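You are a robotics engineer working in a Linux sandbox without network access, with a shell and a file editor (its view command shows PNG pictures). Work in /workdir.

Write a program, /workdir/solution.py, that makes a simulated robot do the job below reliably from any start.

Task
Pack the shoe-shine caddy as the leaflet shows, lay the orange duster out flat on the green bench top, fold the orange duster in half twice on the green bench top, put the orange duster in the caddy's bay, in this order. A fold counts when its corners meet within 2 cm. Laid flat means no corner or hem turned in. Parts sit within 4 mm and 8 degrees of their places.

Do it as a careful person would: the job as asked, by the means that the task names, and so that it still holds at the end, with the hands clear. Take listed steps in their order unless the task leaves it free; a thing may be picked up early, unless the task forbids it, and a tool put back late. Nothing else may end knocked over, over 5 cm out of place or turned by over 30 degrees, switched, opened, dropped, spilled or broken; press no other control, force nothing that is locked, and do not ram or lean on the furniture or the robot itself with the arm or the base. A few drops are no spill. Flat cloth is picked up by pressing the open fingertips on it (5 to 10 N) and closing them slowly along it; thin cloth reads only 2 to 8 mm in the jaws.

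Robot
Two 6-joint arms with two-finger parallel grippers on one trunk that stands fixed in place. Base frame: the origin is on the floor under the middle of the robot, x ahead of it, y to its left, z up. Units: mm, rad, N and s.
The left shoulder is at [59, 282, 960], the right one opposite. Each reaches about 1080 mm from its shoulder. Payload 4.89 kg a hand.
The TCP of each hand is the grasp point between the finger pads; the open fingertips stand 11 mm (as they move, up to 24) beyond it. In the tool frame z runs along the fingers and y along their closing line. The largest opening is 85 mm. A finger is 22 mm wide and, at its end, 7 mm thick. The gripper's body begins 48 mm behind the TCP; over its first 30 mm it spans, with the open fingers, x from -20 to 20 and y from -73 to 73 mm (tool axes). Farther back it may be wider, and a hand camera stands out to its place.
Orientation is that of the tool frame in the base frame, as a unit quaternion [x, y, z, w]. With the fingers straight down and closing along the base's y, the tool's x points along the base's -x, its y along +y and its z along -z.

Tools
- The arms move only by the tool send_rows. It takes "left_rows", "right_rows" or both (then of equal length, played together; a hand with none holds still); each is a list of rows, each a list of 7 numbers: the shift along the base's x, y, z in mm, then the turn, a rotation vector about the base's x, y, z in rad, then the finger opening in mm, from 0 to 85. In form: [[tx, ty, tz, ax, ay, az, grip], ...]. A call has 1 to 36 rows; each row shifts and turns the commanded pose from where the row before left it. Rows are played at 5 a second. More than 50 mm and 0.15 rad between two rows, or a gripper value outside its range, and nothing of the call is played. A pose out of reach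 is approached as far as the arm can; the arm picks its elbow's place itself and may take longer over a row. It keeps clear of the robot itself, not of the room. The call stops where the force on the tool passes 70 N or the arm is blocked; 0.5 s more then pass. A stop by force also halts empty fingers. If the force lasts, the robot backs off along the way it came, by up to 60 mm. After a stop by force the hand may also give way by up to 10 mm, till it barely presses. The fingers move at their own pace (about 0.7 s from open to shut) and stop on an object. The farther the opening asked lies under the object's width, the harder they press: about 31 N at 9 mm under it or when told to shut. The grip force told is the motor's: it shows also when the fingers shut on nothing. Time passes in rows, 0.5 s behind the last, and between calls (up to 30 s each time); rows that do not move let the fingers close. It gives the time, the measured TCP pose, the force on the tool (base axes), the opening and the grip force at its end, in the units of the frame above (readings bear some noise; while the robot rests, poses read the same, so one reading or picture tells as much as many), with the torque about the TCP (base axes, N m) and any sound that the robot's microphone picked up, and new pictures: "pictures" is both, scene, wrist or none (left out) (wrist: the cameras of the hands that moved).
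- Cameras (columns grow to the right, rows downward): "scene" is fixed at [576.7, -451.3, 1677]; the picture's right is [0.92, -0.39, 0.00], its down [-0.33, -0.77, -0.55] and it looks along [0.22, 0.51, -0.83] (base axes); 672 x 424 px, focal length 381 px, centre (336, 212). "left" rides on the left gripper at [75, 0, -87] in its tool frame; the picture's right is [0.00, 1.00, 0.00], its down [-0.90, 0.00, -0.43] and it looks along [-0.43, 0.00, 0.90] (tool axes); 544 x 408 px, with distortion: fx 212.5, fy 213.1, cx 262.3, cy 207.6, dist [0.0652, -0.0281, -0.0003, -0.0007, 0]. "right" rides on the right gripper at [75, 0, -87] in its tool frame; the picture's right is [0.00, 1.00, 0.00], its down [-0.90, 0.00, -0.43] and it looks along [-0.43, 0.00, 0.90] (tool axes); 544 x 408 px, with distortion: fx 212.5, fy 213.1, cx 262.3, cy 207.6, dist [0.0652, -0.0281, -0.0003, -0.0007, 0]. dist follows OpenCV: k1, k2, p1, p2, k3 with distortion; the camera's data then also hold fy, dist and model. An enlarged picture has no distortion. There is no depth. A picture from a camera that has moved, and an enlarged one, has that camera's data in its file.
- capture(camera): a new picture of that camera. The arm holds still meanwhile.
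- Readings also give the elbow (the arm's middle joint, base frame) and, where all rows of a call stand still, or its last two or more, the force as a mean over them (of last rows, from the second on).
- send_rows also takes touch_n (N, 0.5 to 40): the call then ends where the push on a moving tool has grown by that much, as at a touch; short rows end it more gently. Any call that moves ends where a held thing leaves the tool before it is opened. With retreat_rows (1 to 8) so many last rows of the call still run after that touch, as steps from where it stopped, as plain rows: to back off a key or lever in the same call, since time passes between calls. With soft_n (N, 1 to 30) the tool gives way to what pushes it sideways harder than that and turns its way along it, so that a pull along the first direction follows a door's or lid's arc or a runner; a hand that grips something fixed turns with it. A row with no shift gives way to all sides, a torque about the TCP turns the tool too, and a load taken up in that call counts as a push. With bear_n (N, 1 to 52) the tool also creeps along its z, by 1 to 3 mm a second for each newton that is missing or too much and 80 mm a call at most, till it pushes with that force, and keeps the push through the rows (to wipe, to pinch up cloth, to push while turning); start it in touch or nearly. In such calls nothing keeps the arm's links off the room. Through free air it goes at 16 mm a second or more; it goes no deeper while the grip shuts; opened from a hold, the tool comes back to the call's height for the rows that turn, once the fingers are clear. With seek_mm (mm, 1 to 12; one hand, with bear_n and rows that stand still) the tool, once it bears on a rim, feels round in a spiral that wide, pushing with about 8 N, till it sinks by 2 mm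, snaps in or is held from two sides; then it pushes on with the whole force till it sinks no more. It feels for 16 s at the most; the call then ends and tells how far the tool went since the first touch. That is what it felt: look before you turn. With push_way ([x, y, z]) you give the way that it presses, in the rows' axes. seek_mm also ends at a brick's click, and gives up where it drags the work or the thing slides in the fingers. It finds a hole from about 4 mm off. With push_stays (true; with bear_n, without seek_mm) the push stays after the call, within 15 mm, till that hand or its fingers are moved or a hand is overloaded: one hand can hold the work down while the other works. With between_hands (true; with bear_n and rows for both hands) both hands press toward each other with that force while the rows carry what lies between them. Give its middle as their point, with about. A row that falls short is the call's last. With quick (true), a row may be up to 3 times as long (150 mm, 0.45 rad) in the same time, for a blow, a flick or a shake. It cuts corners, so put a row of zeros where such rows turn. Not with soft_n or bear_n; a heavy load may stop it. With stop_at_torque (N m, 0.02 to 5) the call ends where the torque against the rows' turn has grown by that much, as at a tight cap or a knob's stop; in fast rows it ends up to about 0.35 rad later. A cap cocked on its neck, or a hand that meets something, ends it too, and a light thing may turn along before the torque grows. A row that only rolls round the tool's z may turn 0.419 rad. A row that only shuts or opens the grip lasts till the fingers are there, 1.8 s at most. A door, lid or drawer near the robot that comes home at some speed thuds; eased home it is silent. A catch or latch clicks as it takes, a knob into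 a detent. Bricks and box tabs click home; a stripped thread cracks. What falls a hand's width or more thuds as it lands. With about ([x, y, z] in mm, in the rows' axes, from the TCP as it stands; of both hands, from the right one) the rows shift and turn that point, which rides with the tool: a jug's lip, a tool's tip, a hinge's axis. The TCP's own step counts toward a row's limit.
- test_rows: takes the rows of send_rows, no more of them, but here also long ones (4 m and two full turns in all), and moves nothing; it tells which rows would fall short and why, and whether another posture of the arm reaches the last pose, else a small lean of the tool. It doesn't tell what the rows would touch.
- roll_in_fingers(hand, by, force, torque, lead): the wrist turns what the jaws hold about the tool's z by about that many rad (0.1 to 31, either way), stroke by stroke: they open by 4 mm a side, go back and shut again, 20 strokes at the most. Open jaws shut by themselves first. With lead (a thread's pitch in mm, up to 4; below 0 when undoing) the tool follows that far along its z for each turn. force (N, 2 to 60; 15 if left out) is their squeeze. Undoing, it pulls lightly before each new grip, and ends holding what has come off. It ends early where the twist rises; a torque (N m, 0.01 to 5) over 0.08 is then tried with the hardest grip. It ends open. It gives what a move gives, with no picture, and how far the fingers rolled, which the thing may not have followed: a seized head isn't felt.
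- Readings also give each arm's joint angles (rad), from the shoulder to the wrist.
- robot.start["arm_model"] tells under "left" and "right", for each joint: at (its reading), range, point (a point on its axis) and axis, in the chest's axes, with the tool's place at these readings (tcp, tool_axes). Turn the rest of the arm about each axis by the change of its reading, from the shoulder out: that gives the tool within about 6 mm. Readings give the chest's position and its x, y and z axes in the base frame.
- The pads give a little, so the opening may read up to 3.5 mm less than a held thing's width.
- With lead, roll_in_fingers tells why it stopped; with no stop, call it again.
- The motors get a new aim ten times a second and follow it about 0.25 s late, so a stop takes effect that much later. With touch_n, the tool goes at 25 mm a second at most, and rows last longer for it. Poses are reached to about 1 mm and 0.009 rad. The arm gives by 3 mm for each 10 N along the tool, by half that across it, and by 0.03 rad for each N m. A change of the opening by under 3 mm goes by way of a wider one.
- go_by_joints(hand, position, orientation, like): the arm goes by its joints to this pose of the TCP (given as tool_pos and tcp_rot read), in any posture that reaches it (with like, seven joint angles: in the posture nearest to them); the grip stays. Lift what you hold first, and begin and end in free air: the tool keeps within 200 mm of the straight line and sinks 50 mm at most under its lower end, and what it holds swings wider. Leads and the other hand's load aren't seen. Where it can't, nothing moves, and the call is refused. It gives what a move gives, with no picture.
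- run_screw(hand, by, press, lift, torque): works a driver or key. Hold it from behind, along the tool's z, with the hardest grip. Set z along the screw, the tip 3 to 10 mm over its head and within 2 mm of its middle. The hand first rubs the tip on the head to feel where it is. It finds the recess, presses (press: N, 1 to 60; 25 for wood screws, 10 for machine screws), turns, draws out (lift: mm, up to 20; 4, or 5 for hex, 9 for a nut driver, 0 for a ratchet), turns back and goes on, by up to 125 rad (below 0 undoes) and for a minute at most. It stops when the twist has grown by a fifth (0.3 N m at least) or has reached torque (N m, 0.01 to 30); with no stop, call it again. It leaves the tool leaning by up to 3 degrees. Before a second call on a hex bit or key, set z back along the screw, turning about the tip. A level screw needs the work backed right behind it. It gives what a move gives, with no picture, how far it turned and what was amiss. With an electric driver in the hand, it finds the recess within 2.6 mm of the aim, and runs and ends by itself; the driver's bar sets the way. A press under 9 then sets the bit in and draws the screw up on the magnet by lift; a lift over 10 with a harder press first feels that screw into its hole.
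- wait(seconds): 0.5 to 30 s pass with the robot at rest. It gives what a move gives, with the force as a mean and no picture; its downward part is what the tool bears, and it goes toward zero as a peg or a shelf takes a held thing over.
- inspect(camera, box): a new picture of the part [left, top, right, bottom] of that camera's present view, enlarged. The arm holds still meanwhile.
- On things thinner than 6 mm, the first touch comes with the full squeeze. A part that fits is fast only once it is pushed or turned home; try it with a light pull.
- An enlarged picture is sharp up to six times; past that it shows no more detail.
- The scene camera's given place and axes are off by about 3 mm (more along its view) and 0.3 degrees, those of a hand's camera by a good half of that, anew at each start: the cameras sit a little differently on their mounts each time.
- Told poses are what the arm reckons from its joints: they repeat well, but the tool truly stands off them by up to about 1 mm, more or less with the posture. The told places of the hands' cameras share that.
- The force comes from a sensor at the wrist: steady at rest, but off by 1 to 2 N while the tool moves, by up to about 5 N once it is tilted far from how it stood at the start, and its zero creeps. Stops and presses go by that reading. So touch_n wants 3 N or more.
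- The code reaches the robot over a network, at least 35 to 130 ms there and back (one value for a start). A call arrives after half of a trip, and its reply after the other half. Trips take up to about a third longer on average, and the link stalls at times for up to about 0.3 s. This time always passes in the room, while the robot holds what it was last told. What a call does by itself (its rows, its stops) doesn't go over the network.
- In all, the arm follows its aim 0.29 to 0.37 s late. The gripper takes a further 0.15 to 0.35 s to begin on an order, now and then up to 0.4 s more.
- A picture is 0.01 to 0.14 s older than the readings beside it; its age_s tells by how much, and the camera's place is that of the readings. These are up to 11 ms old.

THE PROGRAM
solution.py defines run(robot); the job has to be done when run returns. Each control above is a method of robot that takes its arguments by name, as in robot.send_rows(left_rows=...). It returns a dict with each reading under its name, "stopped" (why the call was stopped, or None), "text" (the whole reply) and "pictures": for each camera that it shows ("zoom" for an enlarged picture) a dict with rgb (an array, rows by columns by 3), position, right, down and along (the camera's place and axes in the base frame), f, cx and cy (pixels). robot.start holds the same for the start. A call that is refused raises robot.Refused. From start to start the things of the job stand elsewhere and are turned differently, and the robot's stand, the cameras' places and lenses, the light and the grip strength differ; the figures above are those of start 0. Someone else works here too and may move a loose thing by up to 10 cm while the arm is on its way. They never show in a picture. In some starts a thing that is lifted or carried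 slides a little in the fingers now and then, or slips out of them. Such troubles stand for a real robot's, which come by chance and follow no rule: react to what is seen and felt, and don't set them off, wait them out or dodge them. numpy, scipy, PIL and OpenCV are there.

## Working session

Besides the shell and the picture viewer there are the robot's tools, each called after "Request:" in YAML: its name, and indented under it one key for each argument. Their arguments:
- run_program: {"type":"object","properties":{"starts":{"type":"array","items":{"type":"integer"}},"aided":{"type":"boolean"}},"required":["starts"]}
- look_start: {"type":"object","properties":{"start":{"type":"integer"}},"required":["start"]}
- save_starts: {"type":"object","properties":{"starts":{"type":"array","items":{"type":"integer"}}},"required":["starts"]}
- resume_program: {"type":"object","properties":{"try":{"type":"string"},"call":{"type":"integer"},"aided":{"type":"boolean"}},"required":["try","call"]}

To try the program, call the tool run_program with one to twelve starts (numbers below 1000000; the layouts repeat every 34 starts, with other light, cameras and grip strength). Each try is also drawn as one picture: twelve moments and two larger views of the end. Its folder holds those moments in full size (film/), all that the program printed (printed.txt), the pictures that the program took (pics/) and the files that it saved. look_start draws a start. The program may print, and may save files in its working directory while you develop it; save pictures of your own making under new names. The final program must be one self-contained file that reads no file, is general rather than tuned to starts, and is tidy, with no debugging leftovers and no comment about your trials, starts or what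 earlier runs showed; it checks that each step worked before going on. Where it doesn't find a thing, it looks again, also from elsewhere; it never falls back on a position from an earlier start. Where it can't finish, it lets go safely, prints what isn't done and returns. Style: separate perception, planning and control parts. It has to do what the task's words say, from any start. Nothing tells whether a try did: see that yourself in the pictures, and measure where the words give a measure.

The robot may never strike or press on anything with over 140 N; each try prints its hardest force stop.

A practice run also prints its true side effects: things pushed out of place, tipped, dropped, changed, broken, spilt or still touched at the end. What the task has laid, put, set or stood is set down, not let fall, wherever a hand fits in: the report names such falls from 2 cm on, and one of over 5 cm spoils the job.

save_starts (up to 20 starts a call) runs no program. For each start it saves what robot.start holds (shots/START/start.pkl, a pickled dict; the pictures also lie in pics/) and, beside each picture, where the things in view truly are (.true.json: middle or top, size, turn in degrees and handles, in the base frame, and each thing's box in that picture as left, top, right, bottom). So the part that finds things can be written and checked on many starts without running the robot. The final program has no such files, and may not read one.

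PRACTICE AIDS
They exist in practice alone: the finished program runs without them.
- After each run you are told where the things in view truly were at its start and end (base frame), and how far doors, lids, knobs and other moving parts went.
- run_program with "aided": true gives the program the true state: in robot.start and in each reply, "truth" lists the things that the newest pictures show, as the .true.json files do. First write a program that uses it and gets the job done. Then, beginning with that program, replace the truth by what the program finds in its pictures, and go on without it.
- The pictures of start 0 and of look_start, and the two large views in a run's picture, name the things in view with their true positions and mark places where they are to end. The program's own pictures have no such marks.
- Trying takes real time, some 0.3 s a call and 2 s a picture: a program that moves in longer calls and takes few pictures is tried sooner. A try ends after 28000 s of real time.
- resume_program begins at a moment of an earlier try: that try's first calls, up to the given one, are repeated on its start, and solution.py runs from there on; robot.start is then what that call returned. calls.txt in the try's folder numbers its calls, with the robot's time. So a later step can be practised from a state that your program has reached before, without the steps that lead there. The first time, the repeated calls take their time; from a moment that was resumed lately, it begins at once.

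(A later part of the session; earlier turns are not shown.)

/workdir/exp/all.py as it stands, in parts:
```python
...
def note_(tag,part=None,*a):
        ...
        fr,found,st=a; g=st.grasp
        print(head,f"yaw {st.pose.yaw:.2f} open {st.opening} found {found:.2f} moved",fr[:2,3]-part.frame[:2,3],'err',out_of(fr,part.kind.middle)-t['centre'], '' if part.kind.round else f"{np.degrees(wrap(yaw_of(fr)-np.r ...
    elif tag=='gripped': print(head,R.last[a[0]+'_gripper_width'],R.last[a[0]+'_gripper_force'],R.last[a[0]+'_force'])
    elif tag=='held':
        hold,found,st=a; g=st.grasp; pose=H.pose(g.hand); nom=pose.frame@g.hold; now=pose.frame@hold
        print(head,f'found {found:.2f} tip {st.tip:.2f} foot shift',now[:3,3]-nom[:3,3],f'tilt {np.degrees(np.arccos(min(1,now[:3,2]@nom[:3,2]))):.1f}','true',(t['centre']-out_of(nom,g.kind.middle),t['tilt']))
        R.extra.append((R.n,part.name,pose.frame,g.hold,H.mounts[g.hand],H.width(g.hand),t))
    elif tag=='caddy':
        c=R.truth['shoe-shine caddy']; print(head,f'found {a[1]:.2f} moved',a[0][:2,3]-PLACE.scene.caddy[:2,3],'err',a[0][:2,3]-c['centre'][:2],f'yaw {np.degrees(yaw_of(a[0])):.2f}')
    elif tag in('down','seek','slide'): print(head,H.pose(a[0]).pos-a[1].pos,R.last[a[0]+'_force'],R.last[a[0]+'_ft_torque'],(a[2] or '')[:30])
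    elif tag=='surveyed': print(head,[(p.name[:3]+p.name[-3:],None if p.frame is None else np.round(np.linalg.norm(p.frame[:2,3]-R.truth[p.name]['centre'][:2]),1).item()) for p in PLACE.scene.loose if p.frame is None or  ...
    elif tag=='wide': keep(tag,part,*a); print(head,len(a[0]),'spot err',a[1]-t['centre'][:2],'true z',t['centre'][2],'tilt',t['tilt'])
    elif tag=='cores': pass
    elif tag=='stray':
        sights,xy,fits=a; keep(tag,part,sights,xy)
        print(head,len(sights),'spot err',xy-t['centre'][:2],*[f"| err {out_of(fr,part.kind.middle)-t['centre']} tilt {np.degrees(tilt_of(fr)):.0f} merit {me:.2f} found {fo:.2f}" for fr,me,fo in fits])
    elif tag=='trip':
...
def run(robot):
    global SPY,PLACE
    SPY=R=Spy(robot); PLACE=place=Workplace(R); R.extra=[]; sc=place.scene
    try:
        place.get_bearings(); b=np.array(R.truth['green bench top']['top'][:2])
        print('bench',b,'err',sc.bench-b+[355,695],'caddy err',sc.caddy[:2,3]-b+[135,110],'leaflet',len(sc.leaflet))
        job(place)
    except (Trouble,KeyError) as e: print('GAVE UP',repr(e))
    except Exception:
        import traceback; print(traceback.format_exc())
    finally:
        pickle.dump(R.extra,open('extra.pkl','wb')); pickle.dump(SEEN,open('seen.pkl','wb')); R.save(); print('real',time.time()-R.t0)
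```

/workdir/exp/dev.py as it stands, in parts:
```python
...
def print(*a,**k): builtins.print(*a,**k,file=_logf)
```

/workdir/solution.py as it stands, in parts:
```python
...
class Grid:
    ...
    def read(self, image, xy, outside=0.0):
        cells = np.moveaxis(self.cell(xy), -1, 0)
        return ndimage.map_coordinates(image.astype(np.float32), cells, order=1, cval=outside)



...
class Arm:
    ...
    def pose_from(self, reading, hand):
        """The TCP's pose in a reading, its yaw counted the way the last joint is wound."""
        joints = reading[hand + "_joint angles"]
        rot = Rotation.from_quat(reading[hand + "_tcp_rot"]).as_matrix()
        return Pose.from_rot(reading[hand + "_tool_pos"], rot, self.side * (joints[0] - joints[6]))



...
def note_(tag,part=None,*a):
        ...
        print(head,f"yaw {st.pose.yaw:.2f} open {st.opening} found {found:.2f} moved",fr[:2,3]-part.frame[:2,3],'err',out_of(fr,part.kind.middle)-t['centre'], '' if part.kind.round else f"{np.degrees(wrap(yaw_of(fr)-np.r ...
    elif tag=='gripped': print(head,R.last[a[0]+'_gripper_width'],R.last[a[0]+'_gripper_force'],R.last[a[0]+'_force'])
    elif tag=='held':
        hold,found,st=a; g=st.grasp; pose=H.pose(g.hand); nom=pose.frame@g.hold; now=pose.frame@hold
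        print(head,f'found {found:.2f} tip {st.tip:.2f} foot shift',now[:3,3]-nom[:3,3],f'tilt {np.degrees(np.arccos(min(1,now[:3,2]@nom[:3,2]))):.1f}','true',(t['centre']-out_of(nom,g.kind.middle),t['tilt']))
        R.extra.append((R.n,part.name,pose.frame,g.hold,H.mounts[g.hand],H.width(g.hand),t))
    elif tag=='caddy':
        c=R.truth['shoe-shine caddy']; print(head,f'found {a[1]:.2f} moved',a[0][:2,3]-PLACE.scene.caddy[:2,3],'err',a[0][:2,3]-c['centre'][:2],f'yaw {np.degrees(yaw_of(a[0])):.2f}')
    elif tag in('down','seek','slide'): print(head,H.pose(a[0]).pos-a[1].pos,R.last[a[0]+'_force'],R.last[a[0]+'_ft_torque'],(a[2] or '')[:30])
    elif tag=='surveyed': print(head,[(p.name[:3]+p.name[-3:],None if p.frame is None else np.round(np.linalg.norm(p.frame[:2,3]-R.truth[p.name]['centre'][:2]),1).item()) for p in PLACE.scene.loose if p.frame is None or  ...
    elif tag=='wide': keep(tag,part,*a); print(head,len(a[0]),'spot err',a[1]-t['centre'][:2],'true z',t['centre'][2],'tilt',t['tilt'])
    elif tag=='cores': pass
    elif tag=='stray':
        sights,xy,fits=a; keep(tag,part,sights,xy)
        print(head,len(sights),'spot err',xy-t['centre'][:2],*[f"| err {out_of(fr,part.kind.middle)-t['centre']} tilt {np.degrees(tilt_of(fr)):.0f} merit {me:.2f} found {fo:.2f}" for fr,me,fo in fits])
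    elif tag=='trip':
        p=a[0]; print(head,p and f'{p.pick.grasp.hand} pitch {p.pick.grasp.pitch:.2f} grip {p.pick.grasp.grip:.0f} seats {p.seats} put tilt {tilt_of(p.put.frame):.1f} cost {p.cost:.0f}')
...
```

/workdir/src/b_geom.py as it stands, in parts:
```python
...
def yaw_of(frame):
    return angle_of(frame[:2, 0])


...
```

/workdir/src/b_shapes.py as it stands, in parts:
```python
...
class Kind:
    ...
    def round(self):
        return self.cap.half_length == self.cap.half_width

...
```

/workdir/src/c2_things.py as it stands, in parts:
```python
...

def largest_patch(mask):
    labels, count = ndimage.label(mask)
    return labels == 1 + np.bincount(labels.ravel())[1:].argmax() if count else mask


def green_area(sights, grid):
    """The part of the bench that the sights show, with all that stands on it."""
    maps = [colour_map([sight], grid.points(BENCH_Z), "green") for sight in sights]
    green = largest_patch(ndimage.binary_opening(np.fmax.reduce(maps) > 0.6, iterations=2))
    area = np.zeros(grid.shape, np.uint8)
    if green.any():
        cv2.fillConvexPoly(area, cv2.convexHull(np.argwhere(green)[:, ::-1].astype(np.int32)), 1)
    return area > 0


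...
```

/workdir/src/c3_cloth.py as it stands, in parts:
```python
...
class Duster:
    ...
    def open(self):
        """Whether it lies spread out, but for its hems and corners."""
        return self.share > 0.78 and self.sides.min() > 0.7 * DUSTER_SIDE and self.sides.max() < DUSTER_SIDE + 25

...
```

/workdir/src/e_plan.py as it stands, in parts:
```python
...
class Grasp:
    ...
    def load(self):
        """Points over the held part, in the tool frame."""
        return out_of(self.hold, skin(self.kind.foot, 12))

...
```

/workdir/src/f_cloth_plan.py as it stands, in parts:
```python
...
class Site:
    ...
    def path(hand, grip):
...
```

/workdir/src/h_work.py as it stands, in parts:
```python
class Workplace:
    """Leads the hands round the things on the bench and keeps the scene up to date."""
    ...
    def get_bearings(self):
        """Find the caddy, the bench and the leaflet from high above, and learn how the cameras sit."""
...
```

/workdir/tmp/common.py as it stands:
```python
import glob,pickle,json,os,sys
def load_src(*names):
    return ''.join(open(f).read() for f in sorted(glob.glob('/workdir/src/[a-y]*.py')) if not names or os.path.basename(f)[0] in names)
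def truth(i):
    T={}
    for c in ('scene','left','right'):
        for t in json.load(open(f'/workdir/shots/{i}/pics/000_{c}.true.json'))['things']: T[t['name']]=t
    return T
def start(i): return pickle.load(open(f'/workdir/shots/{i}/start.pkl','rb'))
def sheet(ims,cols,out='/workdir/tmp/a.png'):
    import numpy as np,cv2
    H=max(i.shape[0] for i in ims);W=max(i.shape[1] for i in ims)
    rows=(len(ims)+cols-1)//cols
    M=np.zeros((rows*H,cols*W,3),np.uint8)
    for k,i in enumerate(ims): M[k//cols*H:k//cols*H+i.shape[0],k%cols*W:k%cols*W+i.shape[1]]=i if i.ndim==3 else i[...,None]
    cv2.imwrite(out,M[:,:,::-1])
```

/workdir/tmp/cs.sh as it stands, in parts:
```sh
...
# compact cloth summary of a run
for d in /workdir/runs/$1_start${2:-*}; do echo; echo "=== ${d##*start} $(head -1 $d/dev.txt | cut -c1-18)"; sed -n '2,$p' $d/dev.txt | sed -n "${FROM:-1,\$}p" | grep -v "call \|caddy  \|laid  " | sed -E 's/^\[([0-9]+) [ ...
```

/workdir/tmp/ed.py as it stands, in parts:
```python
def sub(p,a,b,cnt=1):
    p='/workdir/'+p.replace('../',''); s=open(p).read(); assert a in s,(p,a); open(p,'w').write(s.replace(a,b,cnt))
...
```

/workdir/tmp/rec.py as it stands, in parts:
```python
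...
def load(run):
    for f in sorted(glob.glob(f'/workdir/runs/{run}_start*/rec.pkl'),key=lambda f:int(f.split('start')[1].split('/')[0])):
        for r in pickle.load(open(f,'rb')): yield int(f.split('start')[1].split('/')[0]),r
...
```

View /workdir/tmp/a.png

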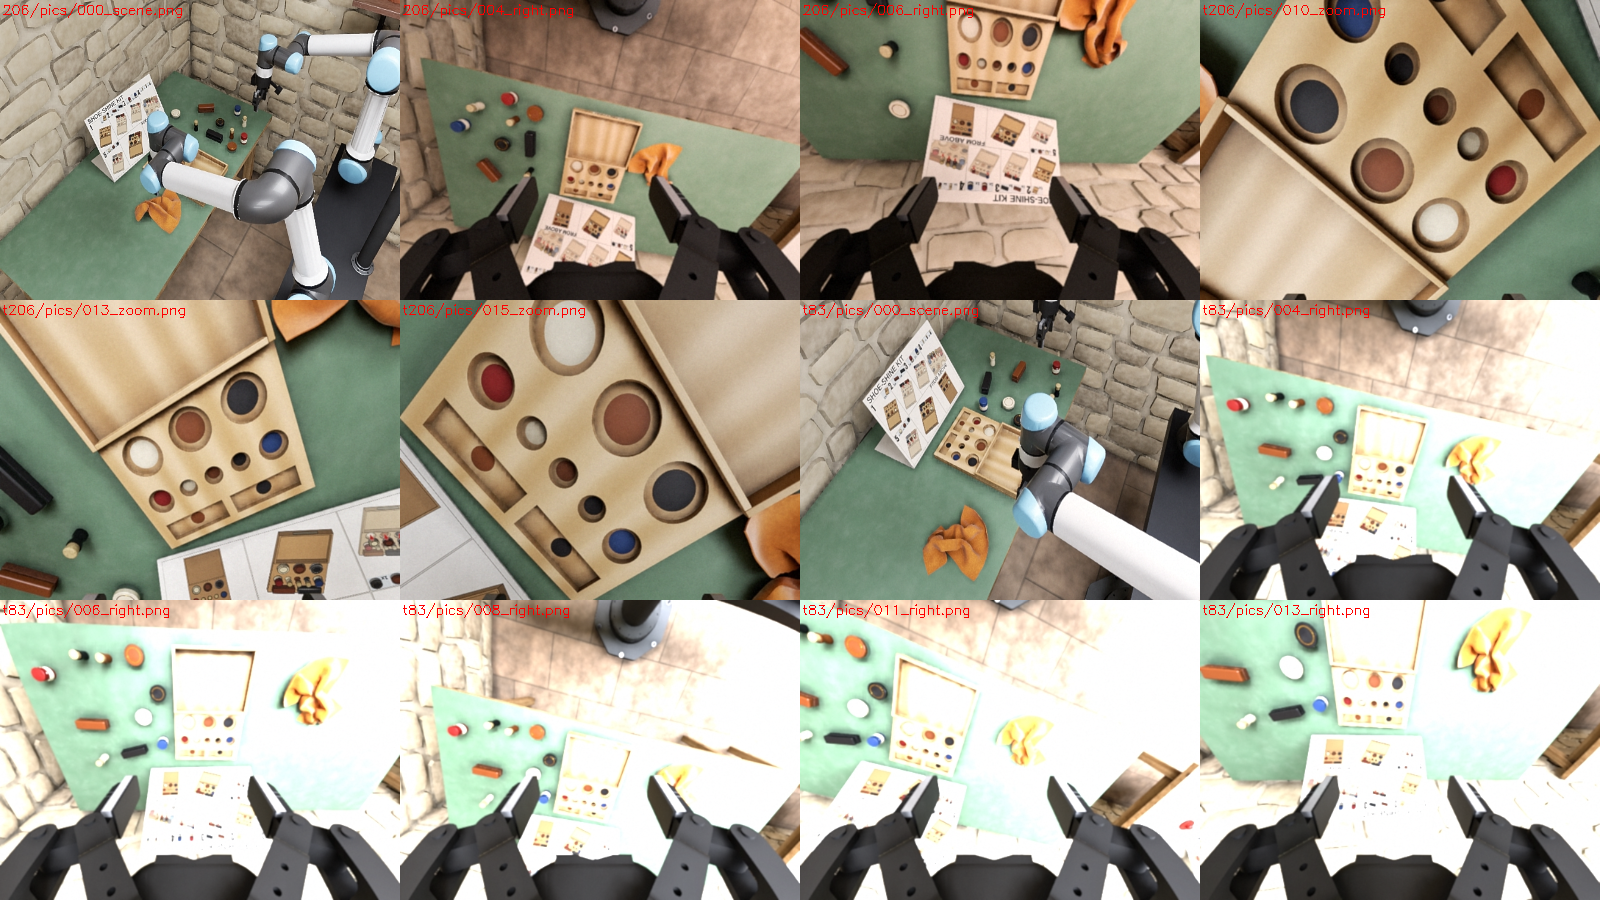

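```bash
cd /workdir/tmp; cat rp.py; sed -n 140,259p ../src/c2_things.py; python3 - <<'E'
from common import *
import cv2,numpy as np
out=[]
for d in glob.glob('/workdir/shots/*/pics')+glob.glob('/workdir/runs/*/pics'):
    k=int(d.split('/')[-2].split('start')[-1])
    if k in [o[0] for o in out] or not os.path.exists(d+'/000_right.png'): continue
    r=[]
    for c in('left','right'):
        im=cv2.imread(d+f'/000_{c}.png')[:240]; r.append((im.max(2)>250).mean())
    out.append((k,*r))
print(len(out)); print([(k,round(a,2),round(b,2)) for k,a,b in sorted(out,key=lambda o:-max(o[1:]))[:15]])
E
```

```text
"""rescue plans, chained offline till the part is seated"""
from sy import *
G=pickle.load(open('good.pkl','rb')); F=pickle.load(open('fits.pkl','rb'))
if len(sys.argv)<2:
    k=[k for k in F if k[0]=='good'][0]; print(len(G),k,type(F[k]),F[k]); sys.exit()
for i in range(int(sys.argv[1]),len(G),2):
    e=G[i]; sc,part,gone=scene_for(e); fits=F.get(('good',i))
    if not fits: continue
    fr=fits[0][0] if isinstance(fits,list) else fits[0]
    if fr is None or np.linalg.norm(out_of(fr,part.kind.middle)-e['truth']['centre'])>6: continue
    s=int(e['run'].split('start')[1]); arms={h:Arm(start(s%34),h) for h in HANDS}; part.frame=fr; part.packed=False; t0=time.time(); out=[]
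    where=ints=np.round(into(sc.caddy,out_of(fr,part.kind.middle))).astype(int).tolist(); t=np.degrees(tilt_of(fr))
    for k in range(6):
        if sc.is_seated(part,part.frame): out.append('seated'); break
        trip=TransferPlanner(arms,sc,part).plan()
        if trip is None: out.append('NO WAY'); break
        g=trip.pick.grasp; out.append(f'{g.hand[0]}{g.pitch:.1f}/{trip.cost:.0f}')
        if trip.seats: out.append('ok'); break
        b=part.frame; part.frame=settled(part.kind,trip.motion@b); part.relayed=not tilt_of(b); out.append(f't{np.degrees(tilt_of(part.frame)):.0f}')
    print(i,s,e['name'],where,f'tilt {t:.0f}',*out,f'{time.time()-t0:.0f}s',flush=True)
def find_leaflet(sight, scene):
    """The leaflet and its stand as obstacles, from the line along which it meets the bench."""
    grid = Grid(scene.bench + 10, scene.bench + BENCH_SIZE - 10, 3.0)
    white = largest_patch(ndimage.binary_opening(colour_map([sight], grid.points(BENCH_Z), "cream") > 0.5))
    columns = np.flatnonzero(white.any(0))
    if len(columns) * grid.step < 200:
        return []
    front = grid.place(np.c_[white.argmax(0)[columns], columns])
    foot = max((front[np.abs((front - a) @ left_of(unit(b - a))) < 4]
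                for a, b in itertools.combinations(front[::8], 2)), key=len)
    _, way, _ = fit_line(foot)
    half = max(np.ptp(foot @ way) / 2, LEAFLET_WIDTH - np.ptp(foot @ way) / 2) + 3
    frame = frame_at(at((foot[0] + foot[-1]) / 2, BENCH_Z), angle_of(way) - np.pi / 2)
    return [(frame @ frame_at(turn=(0, LEAFLET_SLOPE, 0)), Prism.box((0, 90), (-half, half), (0, 305))),
            (frame, Prism.box((95, 200), (-half, half), (0, 170)))]


def hole_rims():
    rims = []
    for kind in LEAFLET_ORDER:
        foot = kind.foot
        length, width = foot.half_length + HOLE_PLAY, foot.half_width + HOLE_PLAY
        for hole in kind.holes:
            shape = Prism.disc(width, 0, 0, hole) if kind.round else Prism(width, length, 0, 0, 0, hole)
            rims.append(shape.rim(CADDY_TOP))
    return rims


def fit_caddy(sight, scene, reaches=(4.0, 2.5, 1.5)):
    for part in scene.packed:
        sight.cover(sight.hidden, out_of(scene.seat(part), part.kind.foot.corners))
    values, found = fit_outlines([sight], lambda values, _: nudged(scene.caddy, *values), (8, 8, 0.05),
                                 (HOLE_BLOCK, BAY_BLOCK), hole_rims(), reaches)
    return nudged(scene.caddy, *values), found


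def fit_mount(sights, caddy):
    """How a hand's camera truly sits, from several sights of the caddy; also the caddy's frame."""
    def frame_for(values, sight):
        seen = sight.frame @ frame_at(values[3:6], turn=values[6:])
        return sight.frame @ np.linalg.inv(seen) @ nudged(caddy, *values[:3])

    values, found = fit_outlines(sights, frame_for, (8, 8, 0.05, 2, 2, 3, 0.003, 0.003, 0.003),
                                 (HOLE_BLOCK, BAY_BLOCK), hole_rims(), (6.0, 4.0, 2.5, 1.5, 1.5))
    return frame_at(values[3:6], turn=values[6:]), nudged(caddy, *values[:3]), found


def fit_part(sights, kind, frame):
    values, found = fit_outlines(sights, lambda values, _: nudged(frame, *values),
                                 (6, 6, 1e-4 if kind.round and not tilt_of(frame) else 0.15), kind.pieces)
    return nudged(frame, *values), found


def side_misfits(sights, frame):
    """How ill each colour of dauber fits the side of the dauber at this frame; None where no side shows."""
    points = out_of(frame, np.array([Prism.disc(9.5, 0, 0).rim(z) for z in range(4, 36, 3)]))
    tones = []
    for sight in sights:
        hidden = sight.hidden.copy()
        sight.cover(hidden, out_of(frame, DAUBER.cap.corners))
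        tones += list(sight.sample(sight.tones, points)[sight.shows(points, hidden)])
    if len(tones) < 30:
        return None
    return {colour: np.linalg.norm((np.median(tones, 0) - SHADED[colour]) / (0.5, 0.2, 0.2))
            for colour in DAUBER.colours}


def find_parts(sights, scene):
    """Look for the loose parts whose place is not known, the large ones first."""
    grid = Grid(scene.bench, scene.bench + BENCH_SIZE, 2.0)

    def find_top(kind, colour):
        points = grid.points(BENCH_Z + kind.cap.high)
        low = grid.points(BENCH_Z + 10)
        free = np.all([piece.distance(into(frame, low)) > 6 for frame, piece in scene.things()] + others, 0)
        shown = top_map(sights, points, colour)
        if kind is TIN:
            shown = np.where(np.isnan(shown), shown, ndimage.grey_closing(np.nan_to_num(shown), 5))
        yaws = [0.0] if kind.round else np.arange(0, np.pi, np.pi / 24)
        score, xy, yaw = search_shape(shown, grid, kind.cap, yaws, free)
        if score < 0.55:
            return None
        near = sorted(sights, key=lambda sight: np.linalg.norm(sight.origin[:2] - xy))[:3]
        frame, _ = fit_part(near, kind, frame_at(at(xy, BENCH_Z), yaw))
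        others.append(kind.foot.distance(into(frame, low)) > 6)
        return frame

    others = [scene.on_bench(grid.points(0)[..., :2], 8)]
    for kind in (BRUSH, TIN, POT):
        for part in scene.loose:
            if part.kind is kind and part.frame is None:
                part.frame = find_top(kind, part.colour)
    daubers = [part for part in scene.loose if part.kind is DAUBER and part.frame is None]
    frames = [frame for frame in (find_top(DAUBER, "wood") for _ in daubers) if frame is not None]
    judged = [(frame, misfits) for frame in frames if (misfits := side_misfits(sights, frame))]
    table = np.reshape([[misfits[part.colour] for part in daubers] for _, misfits in judged], (len(judged), len(daubers)))
    for i, j in zip(*optimize.linear_sum_assignment(table)):
        if table[i, j] < min(judged[i][1].values()) + 1.0:
            daubers[j].frame = judged[i][0]


def top_shown(sight, kind, frame):
    """How much of a part's top hides the bench at this frame; None where the sight does not reach it."""
    top = kind.middle if tilt_of(frame) else 2 * kind.middle
    shares = np.array([0.15, 0.4, 0.85])[:, None, None] * (0.6 if tilt_of(frame) else 1.0)
    bare = colour_map([sight], out_of(frame, kind.cap.rim(0) * shares + top), "green")
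    return 1 - float(np.nanmean(bare)) if np.isfinite(bare).mean() > 0.6 else None


def fit_held(sight, kind, pose, hold):
    """How a part sits in the jaws now, given as its frame in the tool frame, as hold is."""
    def fit_from(first):
        def slid(values):
            return frame_at(first + values[:3], turn=(0, values[3], 0)) @ hold

        values, found = fit_outlines([sight], lambda values, _: pose.frame @ slid(values),
                                     (2, 0.4, 1, 0.015), kind.pieces, reaches=(3.0, 2.0, 1.5))
        return slid(values), found - 0.004 * np.linalg.norm(first)

    return max((fit_from(np.array([x, 0.0, 0.0])) for x in (0, -3, 3)), key=lambda fit: fit[1])
127
[(83, np.float64(0.0), np.float64(0.64)), (17, np.float64(0.16), np.float64(0.0)), (148, np.float64(0.0), np.float64(0.13)), (49, np.float64(0.0), np.float64(0.08)), (51, np.float64(0.0), np.float64(0.06)), (119, np.float64(0.06), np.float64(0.0)), (150, np.float64(0.05), np.float64(0.01)), (103, np.float64(0.0), np.float64(0.05)), (5, np.float64(0.0), np.float64(0.05)), (53, np.float64(0.05), np.float64(0.01)), (207, np.float64(0.0), np.float64(0.05)), (206, np.float64(0.0), np.float64(0.04)), (13, np.float64(0.0), np.float64(0.03)), (185, np.float64(0.0), np.float64(0.03)), (87, np.float64(0.0), np.float64(0.03))]
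```

```bash
cd /workdir/tmp; cat > replay.py <<'E'
# Replay(run): a robot that returns what a run's robot returned
from common import *
class Replay:
    class Refused(Exception): pass
    def __init__(s,run):
        d=f'/workdir/runs/{run}'; s.h=pickle.load(open(d+'/hist.pkl','rb')); s.p={n:{c:p} for n,c,p,t in pickle.load(open(d+'/log.pkl','rb'))}; s.n=0
        s.start=start(int(run.split('start')[1])%34)
    def __getattr__(s,name):
        def call(**k):
            n,nm,kk,r=s.h[s.n]; s.n+=1; print('  call',n,name,nm); return {**r,'pictures':s.p.get(n,{})}
        return call
E
python3 - <<'E'
from replay import *
exec(load_src())
def note(*a): pass
np.set_printoptions(precision=2,suppress=True)
R=Replay('098_start206'); P=Workplace(R)
fm=fit_mount
def fit_mount(s,c):
    r=fm(s,c); print('mount',len(s),r[2],r[1][:2,3],r[0][:3,3]); return r
fc=find_caddy
def find_caddy(s,sc):
    r=fc(s,sc); print('caddy',r[1],r[0][:2,3],yaw_of(r[0])); return r
try: P.get_bearings()
except Exception as e: print(repr(e))
sc=P.scene; print(sc.bench,np.array(truth(2)['green bench top']['top'][:2])-[355,695],sc.leaflet,truth(2)['shoe-shine caddy']['centre'])
E
sed -n 1,140p ../src/e_plan.py; grep -n "look_poses" -A22 ../src/e_plan.py | sed -n 1,40p
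```

```text
  call 1 send_rows send_rows
  call 2 send_rows send_rows
  call 3 capture capture
caddy 0.8305084745762712 [798.77  -9.48] 0.010461041669783842
  call 4 send_rows send_rows
  call 5 capture capture
  call 6 send_rows send_rows
  call 7 send_rows send_rows
  call 8 inspect inspect
  call 9 send_rows send_rows
  call 10 inspect inspect
  call 11 send_rows send_rows
  call 12 inspect inspect
mount 3 0.9709775967413442 [795.42  -9.75] [-1.75  0.36  2.68]
mount 0 0.0 [795.42  -9.75] [0. 0. 0.]
Trouble('the caddy is lost from sight')
[584. -36.] [ 575. -595.] [(array([[   0.62,    0.71,    0.32, 1111.5 ],
       [  -0.63,    0.7 ,   -0.33, 1222.  ],
       [  -0.46,    0.  ,    0.89,  740.  ],
       [   0.  ,    0.  ,    0.  ,    1.  ]]), Prism(half_length=np.float64(45.0), half_width=np.float64(254.351720212386), low=0, high=305, rounding=0.0, middle=(np.float64(45.0), np.float64(0.0)))), (array([[   0.7 ,    0.71,    0.  , 1111.5 ],
       [  -0.71,    0.7 ,    0.  , 1222.  ],
       [   0.  ,    0.  ,    1.  ,  740.  ],
       [   0.  ,    0.  ,    0.  ,    1.  ]]), Prism(half_length=np.float64(52.5), half_width=np.float64(254.351720212386), low=0, high=170, rounding=0.0, middle=(np.float64(147.5), np.float64(0.0))))] [795.0, -10.0, 758.0]


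# ======================================================================================
# Planning: clearance, looks, ways and grasps
# ======================================================================================

LINK_RADII = (66.0, 54.0, 56.0, 48.0)


@lru_cache
def hand_skin(width):
    fingers = finger_pieces(width)
    return np.vstack([skin(piece, 8) for piece in fingers[:4]]
                     + [skin(piece, 18) for piece in (*fingers[4:], *WRIST_PIECES)])


def gaps_to(arm, pose, width, obstacles, load=None):
    """The gap, up to 40 mm, between each obstacle and the hand, its load or the arm.
    The arm's radii hold a margin already, so its gaps count threefold."""
    if not arm.reaches(pose):
        return np.full(len(obstacles), -np.inf)
    hand = hand_skin(round(width))
    hand = out_of(pose.frame, hand if load is None else np.vstack([hand, load]))
    joints = arm.solve(pose)[1][1:]
    points = np.vstack([hand, np.linspace(joints[:-1], joints[1:], 8).reshape(-1, 3)])
    radii = np.r_[np.zeros(len(hand)), np.tile(LINK_RADII, 8)]
    weights = np.where(radii > 0, 3.0, 1.0)
    gaps = np.full(len(obstacles), 40.0)
    for i, (frame, piece) in enumerate(obstacles):
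        low = points[:, 2] - radii < frame[2, 3] + piece.high + 40
        if low.any():
            gaps[i] = ((piece.distance(into(frame, points[low])) - radii[low]) * weights[low]).min(initial=40.0)
    return gaps


def clearance(arm, pose, width, obstacles, load=None):
    return gaps_to(arm, pose, width, obstacles, load).min()


def parked_pose(arm, scene):
    """Where a hand waits on its own side: drawn back, or stretched out to keep the elbow low."""
    poses = [Pose(at(arm.base[:2] + (ahead, inward * arm.side), z))
             for ahead, inward, z in ((330, -60, 1120), (400, 40, 1080), (780, -20, 990), (480, 190, 1020))]
    return next((pose for pose in poses if clearance(arm, pose, 85, scene.room() + scene.leaflet) > 30), poses[-1])


def arm_pieces(arm, pose):
    """An arm with its hand, as obstacles for the other one."""
    upright = pose.frame @ FINGERS_DOWN
    pieces = [(upright, piece) for piece in HAND_BULK]
    places = arm.solve(pose)[1]
    for a, b, radius in zip(places, places[1:], (LINK_RADII[0], *LINK_RADII)):
        tilt = unit(np.cross(UP, b - a)) * np.arccos(unit(b - a)[2])
        pieces.append((frame_at(a, turn=tilt), Prism.disc(radius, -radius / 2, np.linalg.norm(b - a) + radius / 2)))
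    return pieces


def obstacles_for(arms, scene, hand, but=None, other_at=None):
    """All that a hand has to keep clear of while the other one is at a pose, or parked."""
    arm = arms[other(hand)]
    return scene.things(but) + scene.room() + [TRUNK] + arm_pieces(arm, other_at or parked_pose(arm, scene))


def hover(arm, pose):
    """The pose from which the hand goes straight down to this one, or None."""
    return next((above for above in (pose.moved(rise * UP) for rise in (65, 45, 30)) if arm.reaches(above)), None)


def strain(arm, pose):
    """A cost for standing near the end of the arm's reach or of the wrist's roll."""
    joints = arm.solve(pose)[0]
    return 20 * max(0.6 - joints[2], 0) + 2 * max(abs(joints[5]) - 2.2, 0) + 10 * max(0.5 - np.sin(joints[4]), 0)


def wound(arm, pose):
    """The pose with its yaw counted so that the wrist's roll is within its range."""
    pan = angle_of(pose.pos - arm.base)
    return replace(pose, yaw=pan + wrap(pose.yaw - pan + 0.25 * arm.side) - 0.25 * arm.side)


def look_poses(arm, target, distance, obstacles, turn=0.0):
    """Poses from which the hand's camera sees a point, the steepest views first."""
    outward = unit((target - arm.base)[:2])
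    for lean in sorted(np.arange(-0.6, 1.3, 0.06), key=abs):
        pose = Pose(np.zeros(3), angle_of(outward) + turn, lean * outward)
        pose = pose.moved(target - pose.rot @ (CAMERA_IN_TOOL + distance * unit((-0.06, 0, 1))))
        if clearance(arm, pose, 85, obstacles) > 25 and strain(arm, pose) < 4:
            yield wound(arm, pose)


def stations(start, way):
    """Closely spaced poses along a way."""
    for a, b in zip([start, *way], way):
        count = 1 + int(max(np.linalg.norm(b.pos - a.pos) / 25, a.turn_to(b) / 0.15))
        yield from (a.toward(b, (i + 1) / count) for i in range(count))


def way_is_clear(arm, start, way, width, obstacles, load=None, margin=12.0):
    """Whether a way keeps the margin from each obstacle, or at least the gap that its ends have."""
    first, last = (gaps_to(arm, end, width, obstacles, load) for end in (start, way[-1]))
    needed = np.minimum(np.minimum(first, last) - 1, margin) if arm.reaches(start) else np.minimum(last - 1, 5)
    return all((gaps_to(arm, pose, width, obstacles, load) > needed).all() for pose in stations(start, way))


def hub_pose(arm, start, goal, inward=0.0):
    """A pose in free air between two others, half-way out from the shoulder."""
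    middle = start.toward(goal, 0.5)
    out = turn2(inward * arm.side) @ unit((middle.pos - arm.base)[:2])
    return Pose(at(arm.base[:2] + 540 * out, 1050), middle.yaw)


def ways_between(arm, start, goal):
    """Ways for the empty hand, the simple ones first."""
    highest = max(start.pos[2], goal.pos[2])
    if min(start.pos[2], goal.pos[2]) > BENCH_Z + 150:
        yield [goal]
    for z in (highest, highest + 60, highest + 160):
        yield [start.at_height(z), goal.at_height(z), goal]
    for inward, rise in itertools.product((0.0, 0.3), (80.0, 0.0)):
        for hubs in ([(start, goal)], [(start, start), (goal, goal)]):
            yield [start.moved(rise * UP), *(hub_pose(arm, *ends, inward) for ends in hubs),
                   goal.moved(rise * UP), goal]
    chance = np.random.default_rng(0)
    for _ in range(300):
        poses = [start.toward(goal, share) for share in np.sort(chance.random(chance.integers(1, 3)))]
        yield [Pose(at(pose.pos[:2] + chance.normal(0, 130, 2), chance.uniform(900, 1120)),
                    pose.yaw + chance.normal(0, 0.3), pose.lean * chance.random()) for pose in poses] + [goal]


def plan_way(arm, start, goal, width, obstacles):
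    """Poses that lead the empty hand to the goal; the simplest clear way, or None."""
    return next((way for way in ways_between(arm, start, goal)
                 if way_is_clear(arm, start, way, width, obstacles, margin=20)), None)


def plan_carry(arm, start, goal, width, obstacles, load):
    """Poses that carry a load from one pose to over another one; or None.
    The load stays upright and no higher than needed, so that it could not fall far."""
    low = [(frame, piece) for frame, piece in obstacles if piece.high < 100]
    leans = [turn2(-pose.yaw) @ pose.lean for pose in (start, goal)]
81:def look_poses(arm, target, distance, obstacles, turn=0.0):
82-    """Poses from which the hand's camera sees a point, the steepest views first."""
83-    outward = unit((target - arm.base)[:2])
84-    for lean in sorted(np.arange(-0.6, 1.3, 0.06), key=abs):
85-        pose = Pose(np.zeros(3), angle_of(outward) + turn, lean * outward)
86-        pose = pose.moved(target - pose.rot @ (CAMERA_IN_TOOL + distance * unit((-0.06, 0, 1))))
87-        if clearance(arm, pose, 85, obstacles) > 25 and strain(arm, pose) < 4:
88-            yield wound(arm, pose)
89-
90-
91-def stations(start, way):
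92-    """Closely spaced poses along a way."""
93-    for a, b in zip([start, *way], way):
94-        count = 1 + int(max(np.linalg.norm(b.pos - a.pos) / 25, a.turn_to(b) / 0.15))
95-        yield from (a.toward(b, (i + 1) / count) for i in range(count))
96-
97-
98-def way_is_clear(arm, start, way, width, obstacles, load=None, margin=12.0):
99-    """Whether a way keeps the margin from each obstacle, or at least the gap that its ends have."""
100-    first, last = (gaps_to(arm, end, width, obstacles, load) for end in (start, way[-1]))
101-    needed = np.minimum(np.minimum(first, last) - 1, margin) if arm.reaches(start) else np.minimum(last - 1, 5)
102-    return all((gaps_to(arm, pose, width, obstacles, load) > needed).all() for pose in stations(start, way))
103-
```

```bash
cd /workdir/tmp; python3 - <<'E'
from ed import *
sub('src/c2_things.py','''    green = largest_patch(ndimage.binary_opening(np.fmax.reduce(maps) > 0.6, iterations=2))
''','''    green = large_patches(ndimage.binary_opening(np.fmax.reduce(maps) > 0.6, iterations=2), 0.1)
''')
sub('src/c2_things.py','''def largest_patch(mask):
    labels, count = ndimage.label(mask)
    return labels == 1 + np.bincount(labels.ravel())[1:].argmax() if count else mask
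''','''def large_patches(mask, share=1.0):
    """The largest patch of a mask, and those that have such a share of its size."""
    labels, _ = ndimage.label(mask)
    sizes = np.bincount(labels[mask], minlength=1)
    return mask & (sizes[labels] >= share * sizes.max())
''')
E
sed -i 's/largest_patch/large_patches/' ../src/*.py; grep -n large_patches ../src/*.py
cat > f2.py <<'E'
from common import *
import numpy as np,re
np.set_printoptions(precision=2,suppress=True,linewidth=220)
for run in sys.argv[1:]:
  for d in sorted(glob.glob(f'/workdir/runs/{run}_start*')):
    if not os.path.exists(d+'/hist.pkl'): continue
    H=pickle.load(open(d+'/hist.pkl','rb')); L=open(d+'/dev.txt').read().split('\n'); last=None; f1=None
    for i,l in enumerate(L):
        if l.startswith('FOLD1'): f1=l[6:]
        m=re.match(r'\[(\d+) .*pinched +([lr]):\S+ w([\d.]+) g\d+$',l)
        if not m or not f1 or not f1.endswith('True'): continue
        n=int(m[1]); hand={'l':'left','r':'right'}[m[2]]
        res=next((x for x in L[i+1:i+8] if x.startswith('FOLD2')),'-')
        k=max(j for j in range(n) if H[j][2].get('bear_n') and len(H[j][2][hand+'_rows'])>6)
        rows=np.array(H[k][2][hand+'_rows']); inw=rows[0,:2]/np.linalg.norm(rows[0,:2]); lf=np.array([-inw[1],inw[0],0])
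        j=max(j for j in range(k) if H[j][2].get('touch_n'))
        def ft(j): r=H[j][3]; return np.array(r[hand+'_force']),np.array(r[hand+'_ft_torque'])
        F0,T0=ft(j-1); F1,T1=ft(k-1); F2,T2=ft(k)
        z=H[k-1][3][hand+'_tool_pos'][2]
        print(d.split('/')[-1][:3],d.split('start')[1],n,hand[0],'w',m[3],f'F {F1[2]-F0[2]:.1f} off {(T1-T0)@lf/(F1[2]-F0[2])*1000:.0f} along {(T1-T0)[:2]@inw/(F1[2]-F0[2])*1000:.0f} z {z:.1f} | Fin {(F2-F0)[:2]@inw:.1f}','|',f1.replace(', ',','),'|',res[6:].replace(', ',',')); f1=None
E
python3 f2.py 085 086 087 088 089 090 098; for r in 084 085 086 087 088 089 090; do grep -h "^TURN" ../runs/${r}_*/solution.py | head -1; done
```

```text
../src/c2_things.py:87:def large_patches(mask, share=1.0):
../src/c2_things.py:97:    green = large_patches(ndimage.binary_opening(np.fmax.reduce(maps) > 0.6, iterations=2), 0.1)
../src/c2_things.py:145:    white = large_patches(ndimage.binary_opening(colour_map([sight], grid.points(BENCH_Z), "cream") > 0.5))
../src/c2_z_stray.py:17:    cloth = ground[large_patches(ndimage.binary_closing(sight.likeness["orange"] > 0.6, iterations=3))]
../src/c3_cloth.py:243:        return large_patches(ndimage.binary_opening(dyed, iterations=iterations)), points
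TURN = dict(opening=48.0, outside=5.0, force=14.0, pitch=0.8, low=12.0, short=5.0, high=0.85, shift=12.0, step=2.0)
TURN = dict(opening=48.0, outside=5.0, force=14.0, pitch=0.8, low=12.0, short=5.0, high=0.85, shift=12.0, step=2.0)
TURN = dict(opening=48.0, outside=5.0, force=14.0, pitch=0.8, low=12.0, short=5.0, high=0.85, shift=12.0, step=2.0)
TURN = dict(opening=48.0, outside=5.0, force=14.0, pitch=0.8, low=12.0, short=5.0, high=0.85, shift=12.0, step=2.0)
TURN = dict(opening=48.0, outside=5.0, force=14.0, pitch=0.8, low=12.0, short=5.0, high=0.85, shift=12.0, step=2.0)
TURN = dict(opening=48.0, outside=5.0, force=14.0, pitch=0.8, low=12.0, short=5.0, high=0.85, shift=12.0, step=2.0)
TURN = dict(opening=48.0, outside=5.0, force=14.0, pitch=0.8, low=12.0, short=5.0, high=0.85, shift=12.0, step=2.0)Traceback (most recent call last):
  File "/workdir/tmp/f2.py", line 14, in <module>
    k=max(j for j in range(n) if H[j][2].get('bear_n') and len(H[j][2][hand+'_rows'])>6)
  File "/workdir/tmp/f2.py", line 14, in <genexpr>
    k=max(j for j in range(n) if H[j][2].get('bear_n') and len(H[j][2][hand+'_rows'])>6)
                                                               ~~~~~~~^^^^^^^^^^^^^^
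KeyError: 'right_rows'
```

```bash
cd /workdir/tmp; sed -i "s/len(H\[j\]\[2\]\[hand+'_rows'\])>6/len(H[j][2].get(hand+'_rows',[]))>6/" f2.py; python3 f2.py 084 085 086 087 088 089 090 098
```

```text
090 68 416 r w 4.3 F 7.6 off -0 along 4 z 762.4 | Fin -1.9 | [0,0,0] [62,-53,10] [-33,44,13] True | 
090 68 538 r w 4.1 F 15.7 off 1 along 7 z 762.0 | Fin -4.2 | [0,0,0] [1,8,3] [0,7,5] True | [0,23,0] SPREAD 20 xy 16 [[7,0,3],[5,6,6],[-4,11,16]] True
090 70 321 l w 4.7 F 14.1 off 10 along 12 z 761.8 | Fin -4.3 | [11,0,0] [-8,2,13] [-4,0,6] True | [0,23,28] SPREAD 15 xy 15 [[2,9,4],[-11,3,5],[-1,0,8]] True
090 73 434 l w 6.1 F 15.0 off 14 along 6 z 761.7 | Fin -3.4 | [9,0,0] [-12,1,15] [-3,5,2] True | [20,32,15] SPREAD 44 xy 44 [[-30,10,4],[-5,44,5],[0,11,12]] True
090 73 798 l w 5.7 F 14.8 off 5 along 11 z 761.9 | Fin -3.7 | [0,0,14] [-1,0,3] [-11,-5,19] True | [0,29,20] SPREAD 26 xy 26 [[8,-24,3],[8,-24,6],[2,-20,15]] True
090 75 401 l w 9.9 F 13.5 off 0 along 11 z 761.9 | Fin -4.2 | [10,0,0] [-7,-1,6] [4,0,2] True | [0,20,0] SPREAD 133 xy 132 [[109,44,3],[130,0,8],[131,7,13]] False
090 75 705 l w 7.5 F 14.7 off 2 along 7 z 762.0 | Fin -2.6 | [12,0,0] [-6,5,15] [-5,-1,13] True | [8,10,9] SPREAD 20 xy 12 [[-3,1,4],[-4,2,5],[-12,1,16]] True
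090 80 419 l w 10.8 F 15.3 off 11 along -1 z 762.0 | Fin -3.4 | [8,0,12] [-2,-2,0] [0,-10,0] True | [55,59,57] SPREAD 53 xy 53 [[8,2,1],[-45,8,2],[-17,10,11]] False
090 80 740 l w 7.2 F 13.3 off 23 along 2 z 762.0 | Fin -3.9 | [0,0,0] [1,3,1] [1,-5,1] True | [0,34,19] SPREAD 20 xy 18 [[-2,4,1],[3,7,7],[-10,16,8]] True
090 81 348 l w 5.2 F 14.9 off 13 along 7 z 761.7 | Fin -3.9 | [0,0,0] [26,-3,0] [29,2,4] True | [0,15,7] SPREAD 34 xy 33 [[-3,26,0],[-5,1,6],[-15,29,7]] False
090 85 322 r w 5.2 F 12.9 off -5 along 11 z 762.0 | Fin -2.6 | [0,0,0] [8,2,6] [-1,-3,4] True | [0,18,0] SPREAD 12 xy 12 [[-4,-11,1],[-3,-4,2],[-8,-3,4]] True
090 86 302 l w 8.4 F 13.7 off -10 along -11 z 761.1 | Fin -3.2 | [0,0,0] [7,17,11] [-8,11,13] True | [9,24,8] SPREAD 17 xy 11 [[7,5,4],[6,9,5],[0,10,13]] True
090 87 309 l w 7.2 F 15.4 off 6 along 3 z 762.1 | Fin -4.1 | [0,0,0] [-3,3,5] [3,3,0] True | [24,47,34] SPREAD 29 xy 29 [[-3,1,2],[-28,8,5],[-3,8,10]] False
098 205 96 l w 6.2 F 12.8 off -8 along 12 z 762.0 | Fin -1.3 | [9,0,0] [-5,3,3] [0,-1,2] True | [0,0,0] SPREAD 9 xy 8 [[-2,3,1],[-1,4,2],[-8,2,3]] True
098 205 246 l w 6.6 F 13.9 off 1 along 4 z 761.8 | Fin -2.0 | [13,0,0] [-11,3,12] [-3,3,11] True | 
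098 207 202 l w 11.3 F 13.2 off -1 along 5 z 761.6 | Fin -4.8 | [0,0,0] [7,6,1] [5,-2,11] True | [60,20,80] SPREAD 141 xy 141 [[103,60,2],[140,14,5],[135,7,7]] False
098 209 112 l w 6.4 F 14.9 off 9 along 12 z 761.6 | Fin -2.8 | [0,0,0] [0,6,11] [-7,2,2] True | [15,0,13] SPREAD 20 xy 19 [[-17,4,5],[-4,-2,5],[-1,13,8]] True
098 210 123 l w 4.2 F 12.6 off -3 along 17 z 761.7 | Fin 0.1 | [13,0,0] [-3,2,11] [2,3,14] True | [0,36,0] SPREAD 43 xy 28 [[0,1,6],[-1,17,6],[-20,20,33]] True
098 211 149 l w 3.2 F 15.9 off -5 along 0 z 761.7 | Fin -3.3 | [7,0,0] [-4,10,9] [5,0,2] True | [89,89,0] SPREAD 120 xy 119 [[3,9,3],[-9,1,7],[-92,79,17]] True
098 213 254 l w 3.4 F 14.6 off -2 along 11 z 762.2 | Fin -1.1 | [0,0,7] [-4,-2,8] [-3,0,8] True | [35,28,36] SPREAD 38 xy 34 [[-7,-18,2],[-6,-17,7],[-30,-13,17]] True
098 215 157 l w 3.2 F 15.5 off 17 along 14 z 762.1 | Fin -4.2 | [0,0,10] [3,3,10] [-11,5,18] True | [0,25,13] SPREAD 36 xy 35 [[5,27,7],[-29,20,8],[-4,-2,12]] False
098 218 110 l w 7.6 F 15.9 off 4 along 6 z 762.1 | Fin -4.6 | [0,0,0] [-1,4,8] [-1,2,1] True | [0,0,0] SPREAD 14 xy 9 [[-3,-1,2],[-9,3,8],[-2,4,13]] True
098 219 251 l w 7.2 F 15.1 off 5 along 3 z 761.8 | Fin -4.0 | [0,0,0] [-2,2,18] [-14,6,12] True | [0,13,21] SPREAD 33 xy 28 [[10,18,2],[-1,-3,6],[-6,25,21]] False
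098 221 124 l w 3.3 F 14.6 off 13 along 4 z 761.9 | Fin -4.0 | [0,0,7] [-3,0,8] [-5,0,4] True | [18,11,41] SPREAD 39 xy 38 [[27,27,0],[7,14,1],[-2,2,3]] False
098 222 76 l w 8.1 F 12.6 off -3 along 10 z 763.2 | Fin -2.0 | [0,0,0] [-4,0,10] [-4,-13,3] True | [11,10,10] SPREAD 26 xy 18 [[1,4,2],[-7,6,13],[-16,-2,20]] True
```

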